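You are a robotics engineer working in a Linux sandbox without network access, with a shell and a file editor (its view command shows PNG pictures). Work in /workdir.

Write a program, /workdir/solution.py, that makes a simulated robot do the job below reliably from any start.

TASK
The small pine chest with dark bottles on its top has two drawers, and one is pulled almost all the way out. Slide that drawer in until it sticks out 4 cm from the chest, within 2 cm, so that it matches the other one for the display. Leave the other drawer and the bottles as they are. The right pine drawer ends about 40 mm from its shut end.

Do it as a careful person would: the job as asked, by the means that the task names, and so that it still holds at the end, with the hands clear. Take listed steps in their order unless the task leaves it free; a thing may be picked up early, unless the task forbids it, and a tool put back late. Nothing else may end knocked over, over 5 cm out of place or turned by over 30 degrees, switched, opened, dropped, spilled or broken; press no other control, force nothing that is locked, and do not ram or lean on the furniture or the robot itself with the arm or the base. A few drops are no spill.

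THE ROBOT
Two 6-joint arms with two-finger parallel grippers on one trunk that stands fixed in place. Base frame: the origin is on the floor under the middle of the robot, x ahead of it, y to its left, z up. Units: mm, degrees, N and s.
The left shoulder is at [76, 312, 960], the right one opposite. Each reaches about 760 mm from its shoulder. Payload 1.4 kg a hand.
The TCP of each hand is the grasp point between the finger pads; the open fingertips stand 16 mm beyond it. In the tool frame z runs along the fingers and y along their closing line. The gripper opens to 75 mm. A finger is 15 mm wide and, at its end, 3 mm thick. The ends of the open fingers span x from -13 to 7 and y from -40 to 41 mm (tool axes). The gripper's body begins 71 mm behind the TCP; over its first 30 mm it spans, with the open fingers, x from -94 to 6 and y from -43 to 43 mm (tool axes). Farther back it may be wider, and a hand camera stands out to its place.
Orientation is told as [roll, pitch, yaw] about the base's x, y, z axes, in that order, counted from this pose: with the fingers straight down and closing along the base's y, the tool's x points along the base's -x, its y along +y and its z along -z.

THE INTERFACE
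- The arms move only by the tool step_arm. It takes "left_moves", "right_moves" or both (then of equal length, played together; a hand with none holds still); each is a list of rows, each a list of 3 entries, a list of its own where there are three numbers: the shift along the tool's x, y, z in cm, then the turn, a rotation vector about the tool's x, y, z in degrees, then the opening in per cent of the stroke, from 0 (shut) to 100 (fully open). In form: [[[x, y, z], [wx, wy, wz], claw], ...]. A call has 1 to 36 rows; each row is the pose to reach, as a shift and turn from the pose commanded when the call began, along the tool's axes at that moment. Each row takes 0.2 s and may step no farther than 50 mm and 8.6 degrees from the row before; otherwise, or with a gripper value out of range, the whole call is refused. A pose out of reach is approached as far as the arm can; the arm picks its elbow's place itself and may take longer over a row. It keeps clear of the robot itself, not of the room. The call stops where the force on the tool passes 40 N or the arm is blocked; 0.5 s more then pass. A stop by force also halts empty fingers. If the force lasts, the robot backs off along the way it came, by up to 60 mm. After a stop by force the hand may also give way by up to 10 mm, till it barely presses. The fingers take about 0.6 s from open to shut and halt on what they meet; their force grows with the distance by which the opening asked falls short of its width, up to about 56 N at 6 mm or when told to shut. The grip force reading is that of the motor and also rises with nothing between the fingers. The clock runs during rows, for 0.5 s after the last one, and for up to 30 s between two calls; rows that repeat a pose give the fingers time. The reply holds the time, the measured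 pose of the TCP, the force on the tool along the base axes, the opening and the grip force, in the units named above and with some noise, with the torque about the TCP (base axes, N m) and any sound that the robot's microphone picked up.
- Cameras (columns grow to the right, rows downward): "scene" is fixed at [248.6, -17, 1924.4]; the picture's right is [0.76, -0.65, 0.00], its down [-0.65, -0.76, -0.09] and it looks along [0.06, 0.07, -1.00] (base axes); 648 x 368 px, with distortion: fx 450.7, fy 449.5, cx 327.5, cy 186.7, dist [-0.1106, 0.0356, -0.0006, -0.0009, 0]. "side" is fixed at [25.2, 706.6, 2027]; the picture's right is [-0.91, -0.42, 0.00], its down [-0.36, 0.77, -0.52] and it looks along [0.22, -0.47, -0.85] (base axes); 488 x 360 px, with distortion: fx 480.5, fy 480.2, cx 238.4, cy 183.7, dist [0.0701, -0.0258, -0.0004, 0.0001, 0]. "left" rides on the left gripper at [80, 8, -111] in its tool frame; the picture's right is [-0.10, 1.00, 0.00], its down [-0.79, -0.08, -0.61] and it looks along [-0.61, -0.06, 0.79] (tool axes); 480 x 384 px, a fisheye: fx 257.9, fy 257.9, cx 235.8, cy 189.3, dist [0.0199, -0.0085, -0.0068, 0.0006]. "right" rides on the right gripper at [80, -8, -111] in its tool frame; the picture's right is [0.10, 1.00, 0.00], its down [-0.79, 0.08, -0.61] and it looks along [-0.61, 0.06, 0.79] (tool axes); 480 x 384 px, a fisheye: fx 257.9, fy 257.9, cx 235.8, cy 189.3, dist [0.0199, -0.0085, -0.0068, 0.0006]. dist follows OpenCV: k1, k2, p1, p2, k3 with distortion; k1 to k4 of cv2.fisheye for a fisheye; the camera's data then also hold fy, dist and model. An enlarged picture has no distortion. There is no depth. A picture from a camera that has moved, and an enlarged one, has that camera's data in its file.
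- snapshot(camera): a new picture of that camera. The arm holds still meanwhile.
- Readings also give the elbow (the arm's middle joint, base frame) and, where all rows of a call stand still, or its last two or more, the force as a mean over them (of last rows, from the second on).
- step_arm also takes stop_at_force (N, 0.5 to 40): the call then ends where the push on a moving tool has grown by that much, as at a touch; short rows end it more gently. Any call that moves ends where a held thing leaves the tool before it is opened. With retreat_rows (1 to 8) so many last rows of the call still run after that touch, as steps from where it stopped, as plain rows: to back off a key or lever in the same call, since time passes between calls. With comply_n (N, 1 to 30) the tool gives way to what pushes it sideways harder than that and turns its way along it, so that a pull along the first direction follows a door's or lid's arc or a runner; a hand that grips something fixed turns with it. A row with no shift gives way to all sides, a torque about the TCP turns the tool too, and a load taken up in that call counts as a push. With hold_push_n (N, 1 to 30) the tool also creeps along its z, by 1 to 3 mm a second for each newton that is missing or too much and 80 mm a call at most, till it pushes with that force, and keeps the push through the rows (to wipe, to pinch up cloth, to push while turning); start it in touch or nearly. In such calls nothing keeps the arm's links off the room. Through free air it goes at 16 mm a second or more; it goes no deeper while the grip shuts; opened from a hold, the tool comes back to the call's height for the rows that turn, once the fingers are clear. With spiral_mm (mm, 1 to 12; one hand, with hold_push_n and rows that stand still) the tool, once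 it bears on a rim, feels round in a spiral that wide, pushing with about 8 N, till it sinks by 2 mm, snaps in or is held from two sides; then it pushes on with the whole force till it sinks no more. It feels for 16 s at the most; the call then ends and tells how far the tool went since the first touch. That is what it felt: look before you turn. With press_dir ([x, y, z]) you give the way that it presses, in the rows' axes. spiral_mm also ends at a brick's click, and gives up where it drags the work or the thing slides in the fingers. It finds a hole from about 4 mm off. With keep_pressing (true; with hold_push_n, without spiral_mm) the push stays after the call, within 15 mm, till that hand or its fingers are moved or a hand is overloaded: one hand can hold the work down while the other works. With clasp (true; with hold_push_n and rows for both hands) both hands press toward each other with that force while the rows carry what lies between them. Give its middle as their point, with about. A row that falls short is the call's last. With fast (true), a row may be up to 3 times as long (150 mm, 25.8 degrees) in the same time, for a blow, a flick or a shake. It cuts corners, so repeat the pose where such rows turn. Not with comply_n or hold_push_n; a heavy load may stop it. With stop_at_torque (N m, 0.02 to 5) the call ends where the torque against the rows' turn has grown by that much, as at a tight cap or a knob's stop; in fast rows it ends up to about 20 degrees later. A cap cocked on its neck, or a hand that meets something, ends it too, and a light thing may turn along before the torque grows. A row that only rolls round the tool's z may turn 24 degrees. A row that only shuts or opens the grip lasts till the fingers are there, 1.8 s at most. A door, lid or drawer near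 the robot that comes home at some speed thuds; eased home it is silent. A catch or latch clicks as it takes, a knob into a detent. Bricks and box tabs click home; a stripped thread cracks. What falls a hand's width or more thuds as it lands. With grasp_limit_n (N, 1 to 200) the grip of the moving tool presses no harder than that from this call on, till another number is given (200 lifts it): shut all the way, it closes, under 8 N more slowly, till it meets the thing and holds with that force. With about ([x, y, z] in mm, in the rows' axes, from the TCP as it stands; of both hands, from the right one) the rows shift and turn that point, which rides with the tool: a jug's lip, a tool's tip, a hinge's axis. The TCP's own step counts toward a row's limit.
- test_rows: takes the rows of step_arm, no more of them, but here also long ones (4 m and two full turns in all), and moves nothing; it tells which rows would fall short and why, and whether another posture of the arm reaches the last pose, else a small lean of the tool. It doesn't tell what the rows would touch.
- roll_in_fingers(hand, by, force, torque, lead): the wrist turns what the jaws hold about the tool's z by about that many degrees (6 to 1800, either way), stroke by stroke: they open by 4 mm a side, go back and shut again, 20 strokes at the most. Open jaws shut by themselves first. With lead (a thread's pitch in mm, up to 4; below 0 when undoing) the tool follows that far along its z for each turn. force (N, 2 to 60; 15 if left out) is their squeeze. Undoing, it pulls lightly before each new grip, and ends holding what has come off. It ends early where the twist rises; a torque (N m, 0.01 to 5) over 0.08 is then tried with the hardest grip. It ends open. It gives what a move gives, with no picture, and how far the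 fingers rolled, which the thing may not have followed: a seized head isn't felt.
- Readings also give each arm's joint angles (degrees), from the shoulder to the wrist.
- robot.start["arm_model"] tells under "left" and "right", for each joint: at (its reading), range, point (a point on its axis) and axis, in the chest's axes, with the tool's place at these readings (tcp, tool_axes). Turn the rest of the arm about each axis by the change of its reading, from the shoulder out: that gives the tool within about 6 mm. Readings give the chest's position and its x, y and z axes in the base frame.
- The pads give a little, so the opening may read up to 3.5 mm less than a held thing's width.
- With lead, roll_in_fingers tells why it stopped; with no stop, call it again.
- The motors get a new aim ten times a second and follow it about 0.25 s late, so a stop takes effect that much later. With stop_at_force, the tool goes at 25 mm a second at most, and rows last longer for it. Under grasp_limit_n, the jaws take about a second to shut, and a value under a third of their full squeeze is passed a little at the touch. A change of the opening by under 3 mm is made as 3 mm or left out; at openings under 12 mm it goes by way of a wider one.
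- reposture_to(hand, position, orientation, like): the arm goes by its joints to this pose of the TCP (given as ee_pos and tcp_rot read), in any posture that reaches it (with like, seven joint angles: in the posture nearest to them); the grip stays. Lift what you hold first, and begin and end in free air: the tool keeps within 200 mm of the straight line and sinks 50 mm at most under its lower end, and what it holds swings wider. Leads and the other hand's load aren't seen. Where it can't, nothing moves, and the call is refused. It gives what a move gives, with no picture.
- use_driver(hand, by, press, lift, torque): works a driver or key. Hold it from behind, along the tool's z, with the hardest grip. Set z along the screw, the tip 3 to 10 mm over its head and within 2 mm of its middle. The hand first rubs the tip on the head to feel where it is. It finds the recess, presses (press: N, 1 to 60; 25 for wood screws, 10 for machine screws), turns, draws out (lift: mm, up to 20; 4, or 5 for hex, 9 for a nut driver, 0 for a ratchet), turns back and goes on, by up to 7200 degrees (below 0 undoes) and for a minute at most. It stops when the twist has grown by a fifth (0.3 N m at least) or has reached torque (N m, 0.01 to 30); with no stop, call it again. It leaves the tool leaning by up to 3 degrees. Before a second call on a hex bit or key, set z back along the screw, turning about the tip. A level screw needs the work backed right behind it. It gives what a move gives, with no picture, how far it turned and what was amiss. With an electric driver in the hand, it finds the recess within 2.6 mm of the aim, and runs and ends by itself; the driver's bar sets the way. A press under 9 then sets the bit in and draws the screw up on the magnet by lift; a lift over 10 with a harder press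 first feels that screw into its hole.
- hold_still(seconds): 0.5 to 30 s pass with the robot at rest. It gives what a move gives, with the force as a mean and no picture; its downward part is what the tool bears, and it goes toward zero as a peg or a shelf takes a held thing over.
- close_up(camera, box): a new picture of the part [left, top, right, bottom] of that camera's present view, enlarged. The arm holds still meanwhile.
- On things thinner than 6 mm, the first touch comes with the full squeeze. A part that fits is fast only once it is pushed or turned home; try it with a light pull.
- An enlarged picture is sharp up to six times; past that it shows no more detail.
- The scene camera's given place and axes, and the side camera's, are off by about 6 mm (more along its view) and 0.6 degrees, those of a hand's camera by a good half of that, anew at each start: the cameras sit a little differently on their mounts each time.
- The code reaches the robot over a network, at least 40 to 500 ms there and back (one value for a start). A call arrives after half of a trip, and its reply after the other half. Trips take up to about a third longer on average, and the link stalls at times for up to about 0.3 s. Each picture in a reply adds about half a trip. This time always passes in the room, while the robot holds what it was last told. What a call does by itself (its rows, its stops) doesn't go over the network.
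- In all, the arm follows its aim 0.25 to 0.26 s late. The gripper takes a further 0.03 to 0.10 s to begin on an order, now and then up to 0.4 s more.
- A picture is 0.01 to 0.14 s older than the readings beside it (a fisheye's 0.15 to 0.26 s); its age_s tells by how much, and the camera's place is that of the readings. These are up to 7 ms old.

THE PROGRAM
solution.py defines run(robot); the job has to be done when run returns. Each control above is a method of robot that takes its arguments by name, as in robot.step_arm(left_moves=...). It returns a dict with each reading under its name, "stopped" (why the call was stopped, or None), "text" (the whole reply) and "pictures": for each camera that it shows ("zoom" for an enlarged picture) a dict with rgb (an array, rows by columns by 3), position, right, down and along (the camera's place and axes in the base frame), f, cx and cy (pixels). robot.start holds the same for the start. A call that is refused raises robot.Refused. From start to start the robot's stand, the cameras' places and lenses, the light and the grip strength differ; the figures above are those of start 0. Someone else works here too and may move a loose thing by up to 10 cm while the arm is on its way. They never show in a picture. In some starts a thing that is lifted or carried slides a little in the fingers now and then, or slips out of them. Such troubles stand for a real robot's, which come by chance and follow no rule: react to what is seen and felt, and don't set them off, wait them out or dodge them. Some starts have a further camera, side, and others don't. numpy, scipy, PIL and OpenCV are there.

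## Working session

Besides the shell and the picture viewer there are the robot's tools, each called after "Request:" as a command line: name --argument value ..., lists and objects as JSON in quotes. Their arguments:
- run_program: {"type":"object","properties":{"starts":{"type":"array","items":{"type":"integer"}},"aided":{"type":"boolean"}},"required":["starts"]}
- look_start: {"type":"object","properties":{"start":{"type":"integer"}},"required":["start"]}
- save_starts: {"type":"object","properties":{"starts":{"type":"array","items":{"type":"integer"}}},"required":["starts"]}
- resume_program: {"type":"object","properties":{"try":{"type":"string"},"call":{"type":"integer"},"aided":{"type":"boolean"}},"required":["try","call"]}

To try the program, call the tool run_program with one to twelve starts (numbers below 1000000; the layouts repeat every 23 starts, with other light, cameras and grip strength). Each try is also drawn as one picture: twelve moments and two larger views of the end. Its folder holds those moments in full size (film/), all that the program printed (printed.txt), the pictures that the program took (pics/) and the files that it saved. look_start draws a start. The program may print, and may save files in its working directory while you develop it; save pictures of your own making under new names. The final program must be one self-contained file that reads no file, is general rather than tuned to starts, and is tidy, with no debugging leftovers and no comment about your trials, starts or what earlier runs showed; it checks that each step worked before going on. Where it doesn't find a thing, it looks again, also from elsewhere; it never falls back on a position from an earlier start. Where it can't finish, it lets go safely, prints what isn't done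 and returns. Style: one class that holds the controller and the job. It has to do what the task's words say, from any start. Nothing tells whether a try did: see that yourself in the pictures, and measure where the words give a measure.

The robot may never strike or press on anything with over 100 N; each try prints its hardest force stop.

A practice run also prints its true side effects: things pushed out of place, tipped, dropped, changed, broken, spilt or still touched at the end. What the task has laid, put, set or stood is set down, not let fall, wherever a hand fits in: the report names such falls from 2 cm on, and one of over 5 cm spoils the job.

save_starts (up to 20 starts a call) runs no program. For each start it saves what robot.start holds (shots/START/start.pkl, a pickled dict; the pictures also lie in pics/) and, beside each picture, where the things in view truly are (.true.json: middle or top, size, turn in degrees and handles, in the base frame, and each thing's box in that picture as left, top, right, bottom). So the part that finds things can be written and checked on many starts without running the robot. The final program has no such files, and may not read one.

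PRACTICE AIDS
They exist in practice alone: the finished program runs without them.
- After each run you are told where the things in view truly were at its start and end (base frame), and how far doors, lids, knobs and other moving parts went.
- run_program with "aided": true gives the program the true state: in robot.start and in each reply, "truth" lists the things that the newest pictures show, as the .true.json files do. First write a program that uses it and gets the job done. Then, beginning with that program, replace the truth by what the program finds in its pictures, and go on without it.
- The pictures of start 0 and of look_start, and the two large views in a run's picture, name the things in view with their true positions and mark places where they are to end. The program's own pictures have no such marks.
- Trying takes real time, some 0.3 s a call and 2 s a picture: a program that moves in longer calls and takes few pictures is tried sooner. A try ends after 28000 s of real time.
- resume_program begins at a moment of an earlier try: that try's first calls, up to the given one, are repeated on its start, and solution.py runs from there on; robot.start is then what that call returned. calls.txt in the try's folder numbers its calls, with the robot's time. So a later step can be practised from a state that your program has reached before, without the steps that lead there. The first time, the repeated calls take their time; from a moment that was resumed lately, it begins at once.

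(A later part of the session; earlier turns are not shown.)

Request:
run_program --starts '[1012,1013,1014,1038,1039,1040,1064,1065,1066,1090,1091,1093]'

```text
start 1012: the program ran to its end; ended at 62 s after 24 calls; force stops 0; side effects: none; picture: runs/009_start1012/film.png
truly, at the start (base frame, mm): right pine drawer middle [514.0, 37.0, 927.0], slid to 90.0 (shut 0.0, open 100.0); kitchen scale tare button middle [324.0, -240.0, 899.0], slid to -0.0 (shut 0.0, open 2.0); kitchen scale middle [410.0, -185.0, 889.0], turned -90.0 degrees; wooden card holder middle [557.0, 198.0, 997.0], turned -88.0 degrees; handwritten sign card middle [560.0, 198.0, 1014.0], turned -88.0 degrees; left pine drawer middle [561.0, 183.0, 927.0], slid to 43.0 (shut 0.0, open 100.0); dropper bottle middle [613.0, 232.0, 1030.0], turned -85.0 degrees; dropper cap middle [613.0, 232.0, 1051.0], turned -85.0 degrees
truly, at the end (base frame, mm): right pine drawer middle [560.0, 37.0, 927.0], slid to 43.8 (shut 0.0, open 100.0); kitchen scale middle [410.0, -185.0, 889.0], turned -90.0 degrees; kitchen scale tare button middle [324.0, -240.0, 899.0], slid to -0.0 (shut 0.0, open 2.0); handwritten sign card middle [559.0, 12.0, 1028.0], turned -72.0 degrees; wooden card holder middle [559.0, 12.0, 1005.0], turned -72.0 degrees; dropper cap middle [600.0, 21.0, 1051.0], turned -141.0 degrees; dropper cap middle [618.0, -11.0, 1051.0], turned -85.0 degrees; dropper bottle middle [600.0, 21.0, 1030.0], turned -141.0 degrees; dropper bottle middle [618.0, -11.0, 1030.0], turned -85.0 degrees; dropper cap middle [653.0, -1.0, 1051.0], turned -142.0 degrees; mist cap middle [616.0, 70.0, 1075.0], turned -78.0 degrees; dropper bottle middle [653.0, -1.0,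 1030.0], turned -142.0 degrees; mist bottle middle [616.0, 70.0, 1030.0], turned -78.0 degrees; dropper cap middle [643.0, 34.0, 1051.0], turned -146.0 degrees; dropper bottle middle [643.0, 34.0, 1030.0], turned -146.0 degrees; dropper cap middle [598.0, 120.0, 1062.0], turned -87.0 degrees
truly, parts that move: right pine drawer slides from 0 (shut) to 100 (open) mm: 90 at the start, 43.8 to 90 on the way, 43.8 at the end; kitchen scale tare button slides from 0 (shut) to 2 (open) mm: -0 at the start, -0 to -0 on the way, -0 at the end; left pine drawer slides from 0 (shut) to 100 (open) mm: 43 at the start, 43 to 43 on the way, 43 at the end
The drawer sticks out 90 mm.
The drawer sticks out 58 mm.
The drawer sticks out 44 mm.
Done: the right drawer sticks out 44 mm, the left one 44 mm.

start 1013: the program ran to its end; ended at 57 s after 24 calls; force stops 0; side effects: none; picture: runs/009_start1013/film.png
truly, at the start (base frame, mm): right pine drawer middle [564.0, -13.0, 927.0], slid to 90.0 (shut 0.0, open 100.0); kitchen scale tare button middle [374.0, -290.0, 899.0], slid to -0.0 (shut 0.0, open 2.0); kitchen scale middle [460.0, -235.0, 889.0], turned -90.0 degrees; left pine drawer middle [611.0, 133.0, 927.0], slid to 43.0 (shut 0.0, open 100.0); wooden card holder middle [607.0, 148.0, 997.0], turned -88.0 degrees; handwritten sign card middle [610.0, 148.0, 1014.0], turned -88.0 degrees; dropper bottle middle [663.0, 182.0, 1030.0], turned -85.0 degrees; copal resin lump middle [719.0, 332.0, 907.0], turned -44.0 degrees; dropper bottle middle [666.0, 145.0, 1030.0], turned -85.0 degrees; dropper cap middle [663.0, 182.0, 1051.0], turned -85.0 degrees; copal resin lump middle [724.0, 307.0, 909.0], turned -9.0 degrees; wooden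 card holder middle [609.0, -38.0, 1005.0], turned -72.0 degrees; handwritten sign card middle [609.0, -38.0, 1028.0], turned -72.0 degrees; dropper bottle middle [667.0, 108.0, 1030.0], turned -90.0 degrees; dropper cap middle [666.0, 145.0, 1051.0], turned -85.0 degrees; dropper bottle middle [703.0, 182.0, 1030.0], turned -161.0 degrees
truly, at the end (base frame, mm): right pine drawer middle [611.0, -13.0, 927.0], slid to 43.0 (shut 0.0, open 100.0); kitchen scale middle [460.0, -235.0, 889.0], turned -90.0 degrees; kitchen scale tare button middle [374.0, -290.0, 899.0], slid to -0.0 (shut 0.0, open 2.0); handwritten sign card middle [609.0, -38.0, 1028.0], turned -72.0 degrees; wooden card holder middle [609.0, -38.0, 1005.0], turned -72.0 degrees; dropper cap middle [650.0, -29.0, 1051.0], turned -141.0 degrees; dropper cap middle [668.0, -61.0, 1051.0], turned -85.0 degrees; dropper bottle middle [650.0, -29.0, 1030.0], turned -141.0 degrees; dropper bottle middle [668.0, -61.0, 1030.0], turned -85.0 degrees; mist cap middle [666.0, 20.0, 1075.0], turned -78.0 degrees; dropper cap middle [703.0, -51.0, 1051.0], turned -142.0 degrees; mist bottle middle [666.0, 20.0, 1030.0], turned -78.0 degrees; dropper bottle middle [703.0, -51.0, 1030.0], turned -142.0 degrees; dropper cap middle [693.0, -16.0, 1051.0], turned -146.0 degrees; left pine drawer middle [611.0, 133.0, 927.0], slid to 43.0 (shut 0.0, open 100.0); dropper bottle middle [693.0, -16.0, 1030.0], turned -146.0 degrees
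truly, parts that move: right pine drawer slides from 0 (shut) to 100 (open) mm: 90 at the start, 43 to 90 on the way, 43 at the end; kitchen scale tare button slides from 0 (shut) to 2 (open) mm: -0 at the start, -0 to -0 on the way, -0 at the end; left pine drawer slides from 0 (shut) to 100 (open) mm: 43 at the start, 43 to 43 on the way, 43 at the end
The drawer sticks out 90 mm.
The drawer sticks out 57 mm.
The drawer sticks out 42 mm.
Done: the right drawer sticks out 42 mm, the left one 42 mm.

start 1014: the program ran to its end; ended at 59 s after 23 calls; force stops 0; side effects: none; picture: runs/009_start1014/film.png
truly, at the start (base frame, mm): right pine drawer middle [514.0, -13.0, 927.0], slid to 90.0 (shut 0.0, open 100.0); kitchen scale tare button middle [324.0, -290.0, 899.0], slid to -0.0 (shut 0.0, open 2.0); kitchen scale middle [410.0, -235.0, 889.0], turned -90.0 degrees; wooden card holder middle [559.0, -38.0, 1005.0], turned -72.0 degrees; handwritten sign card middle [559.0, -38.0, 1028.0], turned -72.0 degrees; dropper bottle middle [618.0, -61.0, 1030.0], turned -85.0 degrees; wooden card holder middle [557.0, 148.0, 997.0], turned -88.0 degrees; handwritten sign card middle [560.0, 148.0, 1014.0], turned -88.0 degrees
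truly, at the end (base frame, mm): right pine drawer middle [562.0, -13.0, 927.0], slid to 41.9 (shut 0.0, open 100.0); kitchen scale middle [410.0, -235.0, 889.0], turned -90.0 degrees; kitchen scale tare button middle [324.0, -290.0, 899.0], slid to -0.0 (shut 0.0, open 2.0); handwritten sign card middle [559.0, -38.0, 1028.0], turned -72.0 degrees; wooden card holder middle [559.0, -38.0, 1005.0], turned -72.0 degrees; dropper cap middle [600.0, -29.0, 1051.0], turned -141.0 degrees; dropper bottle middle [600.0, -29.0, 1030.0], turned -141.0 degrees; dropper cap middle [618.0, -61.0, 1051.0], turned -85.0 degrees; dropper bottle middle [618.0, -61.0, 1030.0], turned -85.0 degrees; dropper cap middle [653.0, -51.0, 1051.0], turned -142.0 degrees; mist cap middle [616.0, 20.0, 1075.0], turned -78.0 degrees; mist bottle middle [616.0, 20.0, 1030.0], turned -78.0 degrees; dropper bottle middle [653.0, -51.0, 1030.0], turned -142.0 degrees; dropper cap middle [643.0, -16.0, 1051.0], turned -146.0 degrees; dropper bottle middle [643.0, -16.0, 1030.0], turned -146.0 degrees; dropper cap middle [598.0, 70.0, 1062.0], turned -87.0 degrees
truly, parts that move: right pine drawer slides from 0 (shut) to 100 (open) mm: 90 at the start, 41.9 to 90 on the way, 41.9 at the end; kitchen scale tare button slides from 0 (shut) to 2 (open) mm: -0 at the start, -0 to -0 on the way, -0 at the end; left pine drawer slides from 0 (shut) to 100 (open) mm: 43 at the start, 43 to 43 on the way, 43 at the end
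The drawer sticks out 90 mm.
The drawer sticks out 57 mm.
The drawer sticks out 41 mm.
Done: the right drawer sticks out 41 mm, the left one 42 mm.

start 1038: the program ran to its end; ended at 59 s after 23 calls; force stops 0; side effects: none; picture: runs/009_start1038/film.png
truly, at the start (base frame, mm): right pine drawer middle [514.0, 37.0, 927.0], slid to 90.0 (shut 0.0, open 100.0); kitchen scale tare button middle [324.0, -240.0, 899.0], slid to -0.0 (shut 0.0, open 2.0); kitchen scale middle [410.0, -185.0, 889.0], turned -90.0 degrees; wooden card holder middle [557.0, 198.0, 997.0], turned -88.0 degrees; handwritten sign card middle [560.0, 198.0, 1014.0], turned -88.0 degrees; dropper bottle middle [613.0, 232.0, 1030.0], turned -85.0 degrees; left pine drawer middle [561.0, 183.0, 927.0], slid to 43.0 (shut 0.0, open 100.0); dropper cap middle [613.0, 232.0, 1051.0], turned -85.0 degrees
truly, at the end (base frame, mm): right pine drawer middle [561.0, 37.0, 927.0], slid to 43.1 (shut 0.0, open 100.0); kitchen scale middle [410.0, -185.0, 889.0], turned -90.0 degrees; kitchen scale tare button middle [324.0, -240.0, 899.0], slid to -0.0 (shut 0.0, open 2.0); handwritten sign card middle [559.0, 12.0, 1028.0], turned -72.0 degrees; wooden card holder middle [559.0, 12.0, 1005.0], turned -72.0 degrees; dropper cap middle [600.0, 21.0, 1051.0], turned -141.0 degrees; dropper cap middle [618.0, -11.0, 1051.0], turned -85.0 degrees; dropper bottle middle [600.0, 21.0, 1030.0], turned -141.0 degrees; dropper bottle middle [618.0, -11.0, 1030.0], turned -85.0 degrees; dropper cap middle [653.0, -1.0, 1051.0], turned -142.0 degrees; mist cap middle [616.0, 70.0, 1075.0], turned -78.0 degrees; dropper bottle middle [653.0, -1.0, 1030.0], turned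 -142.0 degrees; mist bottle middle [616.0, 70.0, 1030.0], turned -78.0 degrees; dropper cap middle [643.0, 34.0, 1051.0], turned -146.0 degrees; dropper bottle middle [643.0, 34.0, 1030.0], turned -146.0 degrees; dropper cap middle [598.0, 120.0, 1062.0], turned -87.0 degrees
truly, parts that move: right pine drawer slides from 0 (shut) to 100 (open) mm: 90 at the start, 43.1 to 90 on the way, 43.1 at the end; kitchen scale tare button slides from 0 (shut) to 2 (open) mm: -0 at the start, -0 to -0 on the way, -0 at the end; left pine drawer slides from 0 (shut) to 100 (open) mm: 43 at the start, 43 to 43 on the way, 43 at the end
The drawer sticks out 89 mm.
The drawer sticks out 59 mm.
The drawer sticks out 43 mm.
Done: the right drawer sticks out 43 mm, the left one 42 mm.

start 1039: the program ran to its end; ended at 62 s after 24 calls; force stops 0; side effects: none; picture: runs/009_start1039/film.png
truly, at the start (base frame, mm): right pine drawer middle [564.0, -13.0, 927.0], slid to 90.0 (shut 0.0, open 100.0); kitchen scale tare button middle [374.0, -290.0, 899.0], slid to -0.0 (shut 0.0, open 2.0); kitchen scale middle [460.0, -235.0, 889.0], turned -90.0 degrees; left pine drawer middle [611.0, 133.0, 927.0], slid to 43.0 (shut 0.0, open 100.0); wooden card holder middle [607.0, 148.0, 997.0], turned -88.0 degrees; handwritten sign card middle [610.0, 148.0, 1014.0], turned -88.0 degrees; dropper bottle middle [663.0, 182.0, 1030.0], turned -85.0 degrees; dropper bottle middle [666.0, 145.0, 1030.0], turned -85.0 degrees; copal resin lump middle [719.0, 332.0, 907.0], turned -44.0 degrees; dropper cap middle [663.0, 182.0, 1051.0], turned -85.0 degrees; copal resin lump middle [724.0, 307.0, 909.0], turned -9.0 degrees; wooden card holder middle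 [609.0, -38.0, 1005.0], turned -72.0 degrees; handwritten sign card middle [609.0, -38.0, 1028.0], turned -72.0 degrees; dropper bottle middle [667.0, 108.0, 1030.0], turned -90.0 degrees; dropper cap middle [666.0, 145.0, 1051.0], turned -85.0 degrees; dropper bottle middle [703.0, 182.0, 1030.0], turned -161.0 degrees
truly, at the end (base frame, mm): right pine drawer middle [614.0, -13.0, 927.0], slid to 40.5 (shut 0.0, open 100.0); kitchen scale middle [460.0, -235.0, 889.0], turned -90.0 degrees; kitchen scale tare button middle [374.0, -290.0, 899.0], slid to -0.0 (shut 0.0, open 2.0); handwritten sign card middle [609.0, -38.0, 1028.0], turned -72.0 degrees; wooden card holder middle [609.0, -38.0, 1005.0], turned -72.0 degrees; dropper cap middle [650.0, -29.0, 1051.0], turned -141.0 degrees; dropper bottle middle [650.0, -29.0, 1030.0], turned -141.0 degrees; dropper cap middle [668.0, -61.0, 1051.0], turned -85.0 degrees; dropper bottle middle [668.0, -61.0, 1030.0], turned -85.0 degrees; mist cap middle [666.0, 20.0, 1075.0], turned -78.0 degrees; dropper cap middle [703.0, -51.0, 1051.0], turned -142.0 degrees; mist bottle middle [666.0, 20.0, 1030.0], turned -78.0 degrees; dropper bottle middle [703.0, -51.0, 1030.0], turned -142.0 degrees; dropper cap middle [693.0, -16.0, 1051.0], turned -146.0 degrees; dropper bottle middle [693.0, -16.0, 1030.0], turned -146.0 degrees; left pine drawer middle [611.0, 133.0, 927.0], slid to 43.0 (shut 0.0, open 100.0)
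truly, parts that move: right pine drawer slides from 0 (shut) to 100 (open) mm: 90 at the start, 40.5 to 90 on the way, 40.5 at the end; kitchen scale tare button slides from 0 (shut) to 2 (open) mm: -0 at the start, -0 to -0 on the way, -0 at the end; left pine drawer slides from 0 (shut) to 100 (open) mm: 43 at the start, 43 to 43 on the way, 43 at the end
The drawer sticks out 90 mm.
The drawer sticks out 52 mm.
The drawer sticks out 41 mm.
Done: the right drawer sticks out 41 mm, the left one 42 mm.

start 1040: the program ran to its end; ended at 64 s after 23 calls; force stops 0; side effects: none; picture: runs/009_start1040/film.png
truly, at the start (base frame, mm): right pine drawer middle [514.0, -13.0, 927.0], slid to 90.0 (shut 0.0, open 100.0); kitchen scale tare button middle [324.0, -290.0, 899.0], slid to -0.0 (shut 0.0, open 2.0); kitchen scale middle [410.0, -235.0, 889.0], turned -90.0 degrees; wooden card holder middle [559.0, -38.0, 1005.0], turned -72.0 degrees; handwritten sign card middle [559.0, -38.0, 1028.0], turned -72.0 degrees; dropper bottle middle [618.0, -61.0, 1030.0], turned -85.0 degrees; wooden card holder middle [557.0, 148.0, 997.0], turned -88.0 degrees; handwritten sign card middle [560.0, 148.0, 1014.0], turned -88.0 degrees
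truly, at the end (base frame, mm): right pine drawer middle [561.0, -13.0, 927.0], slid to 43.5 (shut 0.0, open 100.0); kitchen scale middle [410.0, -235.0, 889.0], turned -90.0 degrees; kitchen scale tare button middle [324.0, -290.0, 899.0], slid to -0.0 (shut 0.0, open 2.0); handwritten sign card middle [559.0, -38.0, 1028.0], turned -72.0 degrees; wooden card holder middle [559.0, -38.0, 1005.0], turned -72.0 degrees; dropper cap middle [600.0, -29.0, 1051.0], turned -141.0 degrees; dropper cap middle [618.0, -61.0, 1051.0], turned -85.0 degrees; dropper bottle middle [600.0, -29.0, 1030.0], turned -141.0 degrees; dropper bottle middle [618.0, -61.0, 1030.0], turned -85.0 degrees; mist cap middle [616.0, 20.0, 1075.0], turned -78.0 degrees; dropper cap middle [653.0, -51.0, 1051.0], turned -142.0 degrees; mist bottle middle [616.0, 20.0, 1030.0], turned -78.0 degrees; dropper bottle middle [653.0, -51.0, 1030.0], turned -142.0 degrees; dropper cap middle [643.0, -16.0, 1051.0], turned -146.0 degrees; dropper bottle middle [643.0, -16.0, 1030.0], turned -146.0 degrees; dropper cap middle [598.0, 70.0, 1062.0], turned -87.0 degrees
truly, parts that move: right pine drawer slides from 0 (shut) to 100 (open) mm: 90 at the start, 43.5 to 90 on the way, 43.5 at the end; kitchen scale tare button slides from 0 (shut) to 2 (open) mm: -0 at the start, -0 to -0 on the way, -0 at the end; left pine drawer slides from 0 (shut) to 100 (open) mm: 43 at the start, 43 to 43 on the way, 43 at the end
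The drawer sticks out 90 mm.
The drawer sticks out 57 mm.
The drawer sticks out 43 mm.
Done: the right drawer sticks out 43 mm, the left one 42 mm.

start 1064: the program ran to its end; ended at 60 s after 24 calls; force stops 0; side effects: none; picture: runs/009_start1064/film.png
truly, at the start (base frame, mm): right pine drawer middle [514.0, 37.0, 927.0], slid to 90.0 (shut 0.0, open 100.0); kitchen scale tare button middle [324.0, -240.0, 899.0], slid to -0.0 (shut 0.0, open 2.0); kitchen scale middle [410.0, -185.0, 889.0], turned -90.0 degrees; wooden card holder middle [557.0, 198.0, 997.0], turned -88.0 degrees; handwritten sign card middle [560.0, 198.0, 1014.0], turned -88.0 degrees; dropper bottle middle [613.0, 232.0, 1030.0], turned -85.0 degrees; left pine drawer middle [561.0, 183.0, 927.0], slid to 43.0 (shut 0.0, open 100.0); dropper cap middle [613.0, 232.0, 1051.0], turned -85.0 degrees
truly, at the end (base frame, mm): right pine drawer middle [562.0, 37.0, 927.0], slid to 42.4 (shut 0.0, open 100.0); kitchen scale middle [410.0, -185.0, 889.0], turned -90.0 degrees; kitchen scale tare button middle [324.0, -240.0, 899.0], slid to -0.0 (shut 0.0, open 2.0); handwritten sign card middle [559.0, 12.0, 1028.0], turned -72.0 degrees; wooden card holder middle [559.0, 12.0, 1005.0], turned -72.0 degrees; dropper cap middle [600.0, 21.0, 1051.0], turned -141.0 degrees; dropper cap middle [618.0, -11.0, 1051.0], turned -85.0 degrees; dropper bottle middle [600.0, 21.0, 1030.0], turned -141.0 degrees; dropper bottle middle [618.0, -11.0, 1030.0], turned -85.0 degrees; mist cap middle [616.0, 70.0, 1075.0], turned -78.0 degrees; dropper cap middle [653.0, -1.0, 1051.0], turned -142.0 degrees; mist bottle middle [616.0, 70.0, 1030.0], turned -78.0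 degrees; dropper bottle middle [653.0, -1.0, 1030.0], turned -142.0 degrees; dropper cap middle [643.0, 34.0, 1051.0], turned -146.0 degrees; dropper bottle middle [643.0, 34.0, 1030.0], turned -146.0 degrees; dropper cap middle [598.0, 120.0, 1062.0], turned -87.0 degrees
truly, parts that move: right pine drawer slides from 0 (shut) to 100 (open) mm: 90 at the start, 42.4 to 90 on the way, 42.4 at the end; kitchen scale tare button slides from 0 (shut) to 2 (open) mm: -0 at the start, -0 to -0 on the way, -0 at the end; left pine drawer slides from 0 (shut) to 100 (open) mm: 43 at the start, 43 to 43 on the way, 43 at the end
The drawer sticks out 90 mm.
The drawer sticks out 55 mm.
The drawer sticks out 42 mm.
Done: the right drawer sticks out 42 mm, the left one 42 mm.

start 1065: the program ran to its end; ended at 61 s after 24 calls; force stops 0; side effects: none; picture: runs/009_start1065/film.png
truly, at the start (base frame, mm): right pine drawer middle [564.0, -13.0, 927.0], slid to 90.0 (shut 0.0, open 100.0); kitchen scale tare button middle [374.0, -290.0, 899.0], slid to -0.0 (shut 0.0, open 2.0); kitchen scale middle [460.0, -235.0, 889.0], turned -90.0 degrees; left pine drawer middle [611.0, 133.0, 927.0], slid to 43.0 (shut 0.0, open 100.0); wooden card holder middle [607.0, 148.0, 997.0], turned -88.0 degrees; handwritten sign card middle [610.0, 148.0, 1014.0], turned -88.0 degrees; dropper bottle middle [663.0, 182.0, 1030.0], turned -85.0 degrees; dropper bottle middle [666.0, 145.0, 1030.0], turned -85.0 degrees; copal resin lump middle [719.0, 332.0, 907.0], turned -44.0 degrees; dropper cap middle [663.0, 182.0, 1051.0], turned -85.0 degrees; wooden card holder middle [609.0, -38.0, 1005.0], turned -72.0 degrees; copal resin lump middle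 [724.0, 307.0, 909.0], turned -9.0 degrees; handwritten sign card middle [609.0, -38.0, 1028.0], turned -72.0 degrees; dropper bottle middle [667.0, 108.0, 1030.0], turned -90.0 degrees; dropper cap middle [666.0, 145.0, 1051.0], turned -85.0 degrees; dropper bottle middle [703.0, 182.0, 1030.0], turned -161.0 degrees
truly, at the end (base frame, mm): right pine drawer middle [611.0, -13.0, 927.0], slid to 43.6 (shut 0.0, open 100.0); kitchen scale middle [460.0, -235.0, 889.0], turned -90.0 degrees; kitchen scale tare button middle [374.0, -290.0, 899.0], slid to -0.0 (shut 0.0, open 2.0); handwritten sign card middle [609.0, -38.0, 1028.0], turned -72.0 degrees; wooden card holder middle [609.0, -38.0, 1005.0], turned -72.0 degrees; dropper cap middle [650.0, -29.0, 1051.0], turned -141.0 degrees; dropper cap middle [668.0, -61.0, 1051.0], turned -85.0 degrees; dropper bottle middle [650.0, -29.0, 1030.0], turned -141.0 degrees; dropper bottle middle [668.0, -61.0, 1030.0], turned -85.0 degrees; mist cap middle [666.0, 20.0, 1075.0], turned -78.0 degrees; dropper cap middle [703.0, -51.0, 1051.0], turned -142.0 degrees; mist bottle middle [666.0, 20.0, 1030.0], turned -78.0 degrees; dropper bottle middle [703.0, -51.0, 1030.0], turned -142.0 degrees; dropper cap middle [693.0, -16.0, 1051.0], turned -146.0 degrees; left pine drawer middle [611.0, 133.0, 927.0], slid to 43.0 (shut 0.0, open 100.0); dropper bottle middle [693.0, -16.0, 1030.0], turned -146.0 degrees
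truly, parts that move: right pine drawer slides from 0 (shut) to 100 (open) mm: 90 at the start, 43.6 to 90 on the way, 43.6 at the end; kitchen scale tare button slides from 0 (shut) to 2 (open) mm: -0 at the start, -0 to -0 on the way, -0 at the end; left pine drawer slides from 0 (shut) to 100 (open) mm: 43 at the start, 43 to 43 on the way, 43 at the end
The drawer sticks out 90 mm.
The drawer sticks out 57 mm.
The drawer sticks out 43 mm.
Done: the right drawer sticks out 43 mm, the left one 43 mm.

start 1066: the program ran to its end; ended at 56 s after 23 calls; force stops 0; side effects: none; picture: runs/009_start1066/film.png
truly, at the start (base frame, mm): right pine drawer middle [514.0, -13.0, 927.0], slid to 90.0 (shut 0.0, open 100.0); kitchen scale tare button middle [324.0, -290.0, 899.0], slid to -0.0 (shut 0.0, open 2.0); kitchen scale middle [410.0, -235.0, 889.0], turned -90.0 degrees; wooden card holder middle [559.0, -38.0, 1005.0], turned -72.0 degrees; handwritten sign card middle [559.0, -38.0, 1028.0], turned -72.0 degrees; dropper bottle middle [618.0, -61.0, 1030.0], turned -85.0 degrees; wooden card holder middle [557.0, 148.0, 997.0], turned -88.0 degrees; handwritten sign card middle [560.0, 148.0, 1014.0], turned -88.0 degrees
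truly, at the end (base frame, mm): right pine drawer middle [561.0, -13.0, 927.0], slid to 43.4 (shut 0.0, open 100.0); kitchen scale middle [410.0, -235.0, 889.0], turned -90.0 degrees; kitchen scale tare button middle [324.0, -290.0, 899.0], slid to -0.0 (shut 0.0, open 2.0); handwritten sign card middle [559.0, -38.0, 1028.0], turned -72.0 degrees; wooden card holder middle [559.0, -38.0, 1005.0], turned -72.0 degrees; dropper cap middle [600.0, -29.0, 1051.0], turned -141.0 degrees; dropper bottle middle [600.0, -29.0, 1030.0], turned -141.0 degrees; dropper cap middle [618.0, -61.0, 1051.0], turned -85.0 degrees; dropper bottle middle [618.0, -61.0, 1030.0], turned -85.0 degrees; mist cap middle [616.0, 20.0, 1075.0], turned -78.0 degrees; mist bottle middle [616.0, 20.0, 1030.0], turned -78.0 degrees; dropper cap middle [653.0, -51.0, 1051.0], turned -142.0 degrees; dropper bottle middle [653.0, -51.0, 1030.0], turned -142.0 degrees; dropper cap middle [643.0, -16.0, 1051.0], turned -146.0 degrees; dropper bottle middle [643.0, -16.0, 1030.0], turned -146.0 degrees; dropper cap middle [598.0, 70.0, 1062.0], turned -87.0 degrees
truly, parts that move: right pine drawer slides from 0 (shut) to 100 (open) mm: 90 at the start, 43.4 to 90 on the way, 43.4 at the end; kitchen scale tare button slides from 0 (shut) to 2 (open) mm: -0 at the start, -0 to -0 on the way, -0 at the end; left pine drawer slides from 0 (shut) to 100 (open) mm: 43 at the start, 43 to 43 on the way, 43 at the end
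The drawer sticks out 90 mm.
The drawer sticks out 55 mm.
The drawer sticks out 43 mm.
Done: the right drawer sticks out 43 mm, the left one 42 mm.

start 1090: the program ran to its end; ended at 80 s after 33 calls; force stops 0; side effects: none; picture: runs/009_start1090/film.png
truly, at the start (base frame, mm): right pine drawer middle [514.0, 37.0, 927.0], slid to 90.0 (shut 0.0, open 100.0); kitchen scale tare button middle [324.0, -240.0, 899.0], slid to -0.0 (shut 0.0, open 2.0); kitchen scale middle [410.0, -185.0, 889.0], turned -90.0 degrees; wooden card holder middle [557.0, 198.0, 997.0], turned -88.0 degrees; handwritten sign card middle [560.0, 198.0, 1014.0], turned -88.0 degrees; left pine drawer middle [561.0, 183.0, 927.0], slid to 43.0 (shut 0.0, open 100.0); dropper bottle middle [613.0, 232.0, 1030.0], turned -85.0 degrees; dropper cap middle [613.0, 232.0, 1051.0], turned -85.0 degrees
truly, at the end (base frame, mm): right pine drawer middle [562.0, 37.0, 927.0], slid to 42.6 (shut 0.0, open 100.0); kitchen scale middle [410.0, -185.0, 889.0], turned -90.0 degrees; kitchen scale tare button middle [324.0, -240.0, 899.0], slid to -0.0 (shut 0.0, open 2.0); handwritten sign card middle [559.0, 12.0, 1028.0], turned -72.0 degrees; wooden card holder middle [559.0, 12.0, 1005.0], turned -72.0 degrees; dropper cap middle [600.0, 21.0, 1051.0], turned -141.0 degrees; dropper cap middle [618.0, -11.0, 1051.0], turned -85.0 degrees; dropper bottle middle [600.0, 21.0, 1030.0], turned -141.0 degrees; dropper bottle middle [618.0, -11.0, 1030.0], turned -85.0 degrees; mist cap middle [616.0, 70.0, 1075.0], turned -78.0 degrees; dropper cap middle [653.0, -1.0, 1051.0], turned -142.0 degrees; mist bottle middle [616.0, 70.0, 1030.0], turned -78.0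 degrees; dropper cap middle [643.0, 34.0, 1051.0], turned -146.0 degrees; dropper bottle middle [653.0, -1.0, 1030.0], turned -142.0 degrees; dropper bottle middle [643.0, 34.0, 1030.0], turned -146.0 degrees; dropper cap middle [598.0, 120.0, 1062.0], turned -87.0 degrees
truly, parts that move: right pine drawer slides from 0 (shut) to 100 (open) mm: 90 at the start, 42.6 to 90 on the way, 42.6 at the end; kitchen scale tare button slides from 0 (shut) to 2 (open) mm: -0 at the start, -0 to -0 on the way, -0 at the end; left pine drawer slides from 0 (shut) to 100 (open) mm: 43 at the start, 43 to 43 on the way, 43 at the end
The drawer sticks out 90 mm.
The drawer sticks out 54 mm.
The drawer sticks out 45 mm.
The drawer sticks out 42 mm.
Done: the right drawer sticks out 42 mm, the left one 42 mm.

start 1091: the program ran to its end; ended at 63 s after 24 calls; force stops 0; side effects: none; picture: runs/009_start1091/film.png
truly, at the start (base frame, mm): right pine drawer middle [564.0, -13.0, 927.0], slid to 90.0 (shut 0.0, open 100.0); kitchen scale tare button middle [374.0, -290.0, 899.0], slid to -0.0 (shut 0.0, open 2.0); kitchen scale middle [460.0, -235.0, 889.0], turned -90.0 degrees; left pine drawer middle [611.0, 133.0, 927.0], slid to 43.0 (shut 0.0, open 100.0); wooden card holder middle [607.0, 148.0, 997.0], turned -88.0 degrees; handwritten sign card middle [610.0, 148.0, 1014.0], turned -88.0 degrees; dropper bottle middle [663.0, 182.0, 1030.0], turned -85.0 degrees; dropper bottle middle [666.0, 145.0, 1030.0], turned -85.0 degrees; copal resin lump middle [719.0, 332.0, 907.0], turned -44.0 degrees; dropper cap middle [663.0, 182.0, 1051.0], turned -85.0 degrees; wooden card holder middle [609.0, -38.0, 1005.0], turned -72.0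 degrees; copal resin lump middle [724.0, 307.0, 909.0], turned -9.0 degrees; handwritten sign card middle [609.0, -38.0, 1028.0], turned -72.0 degrees; dropper bottle middle [667.0, 108.0, 1030.0], turned -90.0 degrees; dropper cap middle [666.0, 145.0, 1051.0], turned -85.0 degrees; dropper bottle middle [703.0, 182.0, 1030.0], turned -161.0 degrees
truly, at the end (base frame, mm): right pine drawer middle [613.0, -13.0, 927.0], slid to 41.3 (shut 0.0, open 100.0); kitchen scale middle [460.0, -235.0, 889.0], turned -90.0 degrees; kitchen scale tare button middle [374.0, -290.0, 899.0], slid to -0.0 (shut 0.0, open 2.0); handwritten sign card middle [609.0, -38.0, 1028.0], turned -72.0 degrees; wooden card holder middle [609.0, -38.0, 1005.0], turned -72.0 degrees; dropper cap middle [650.0, -29.0, 1051.0], turned -141.0 degrees; dropper cap middle [668.0, -61.0, 1051.0], turned -85.0 degrees; dropper bottle middle [650.0, -29.0, 1030.0], turned -141.0 degrees; dropper bottle middle [668.0, -61.0, 1030.0], turned -85.0 degrees; mist cap middle [666.0, 20.0, 1075.0], turned -78.0 degrees; mist bottle middle [666.0, 20.0, 1030.0], turned -78.0 degrees; dropper cap middle [703.0, -51.0, 1051.0], turned -142.0 degrees; dropper cap middle [693.0, -16.0, 1051.0], turned -146.0 degrees; dropper bottle middle [703.0, -51.0, 1030.0], turned -142.0 degrees; left pine drawer middle [611.0, 133.0, 927.0], slid to 43.0 (shut 0.0, open 100.0); dropper bottle middle [693.0, -16.0, 1030.0], turned -146.0 degrees
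truly, parts that move: right pine drawer slides from 0 (shut) to 100 (open) mm: 90 at the start, 41.3 to 90 on the way, 41.3 at the end; kitchen scale tare button slides from 0 (shut) to 2 (open) mm: -0 at the start, -0 to -0 on the way, -0 at the end; left pine drawer slides from 0 (shut) to 100 (open) mm: 43 at the start, 43 to 43 on the way, 43 at the end
The drawer sticks out 90 mm.
The drawer sticks out 55 mm.
The drawer sticks out 41 mm.
Done: the right drawer sticks out 41 mm, the left one 43 mm.

start 1093: the program ran to its end; ended at 93 s after 33 calls; force stops 0; side effects: none; picture: runs/009_start1093/film.png
truly, at the start (base frame, mm): right pine drawer middle [514.0, -13.0, 927.0], slid to 90.0 (shut 0.0, open 100.0); kitchen scale tare button middle [324.0, -290.0, 899.0], slid to -0.0 (shut 0.0, open 2.0); kitchen scale middle [410.0, -235.0, 889.0], turned -90.0 degrees; wooden card holder middle [559.0, -38.0, 1005.0], turned -72.0 degrees; handwritten sign card middle [559.0, -38.0, 1028.0], turned -72.0 degrees; dropper bottle middle [618.0, -61.0, 1030.0], turned -85.0 degrees; wooden card holder middle [557.0, 148.0, 997.0], turned -88.0 degrees; handwritten sign card middle [560.0, 148.0, 1014.0], turned -88.0 degrees
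truly, at the end (base frame, mm): right pine drawer middle [563.0, -13.0, 927.0], slid to 41.6 (shut 0.0, open 100.0); kitchen scale middle [410.0, -235.0, 889.0], turned -90.0 degrees; kitchen scale tare button middle [324.0, -290.0, 899.0], slid to -0.0 (shut 0.0, open 2.0); handwritten sign card middle [559.0, -38.0, 1028.0], turned -72.0 degrees; wooden card holder middle [559.0, -38.0, 1005.0], turned -72.0 degrees; dropper cap middle [600.0, -29.0, 1051.0], turned -141.0 degrees; dropper cap middle [618.0, -61.0, 1051.0], turned -85.0 degrees; dropper bottle middle [600.0, -29.0, 1030.0], turned -141.0 degrees; dropper bottle middle [618.0, -61.0, 1030.0], turned -85.0 degrees; mist cap middle [616.0, 20.0, 1075.0], turned -78.0 degrees; dropper cap middle [653.0, -51.0, 1051.0], turned -142.0 degrees; mist bottle middle [616.0, 20.0, 1030.0], turned -78.0 degrees; dropper cap middle [643.0, -16.0, 1051.0], turned -146.0 degrees; dropper bottle middle [653.0, -51.0, 1030.0], turned -142.0 degrees; dropper bottle middle [643.0, -16.0, 1030.0], turned -146.0 degrees; dropper cap middle [598.0, 70.0, 1062.0], turned -87.0 degrees
truly, parts that move: right pine drawer slides from 0 (shut) to 100 (open) mm: 90 at the start, 41.6 to 90 on the way, 41.6 at the end; kitchen scale tare button slides from 0 (shut) to 2 (open) mm: -0 at the start, -0 to -0 on the way, -0 at the end; left pine drawer slides from 0 (shut) to 100 (open) mm: 43 at the start, 43 to 43 on the way, 43 at the end
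The drawer sticks out 90 mm.
The drawer sticks out 53 mm.
The drawer sticks out 46 mm.
The drawer sticks out 41 mm.
Done: the right drawer sticks out 41 mm, the left one 43 mm.
```

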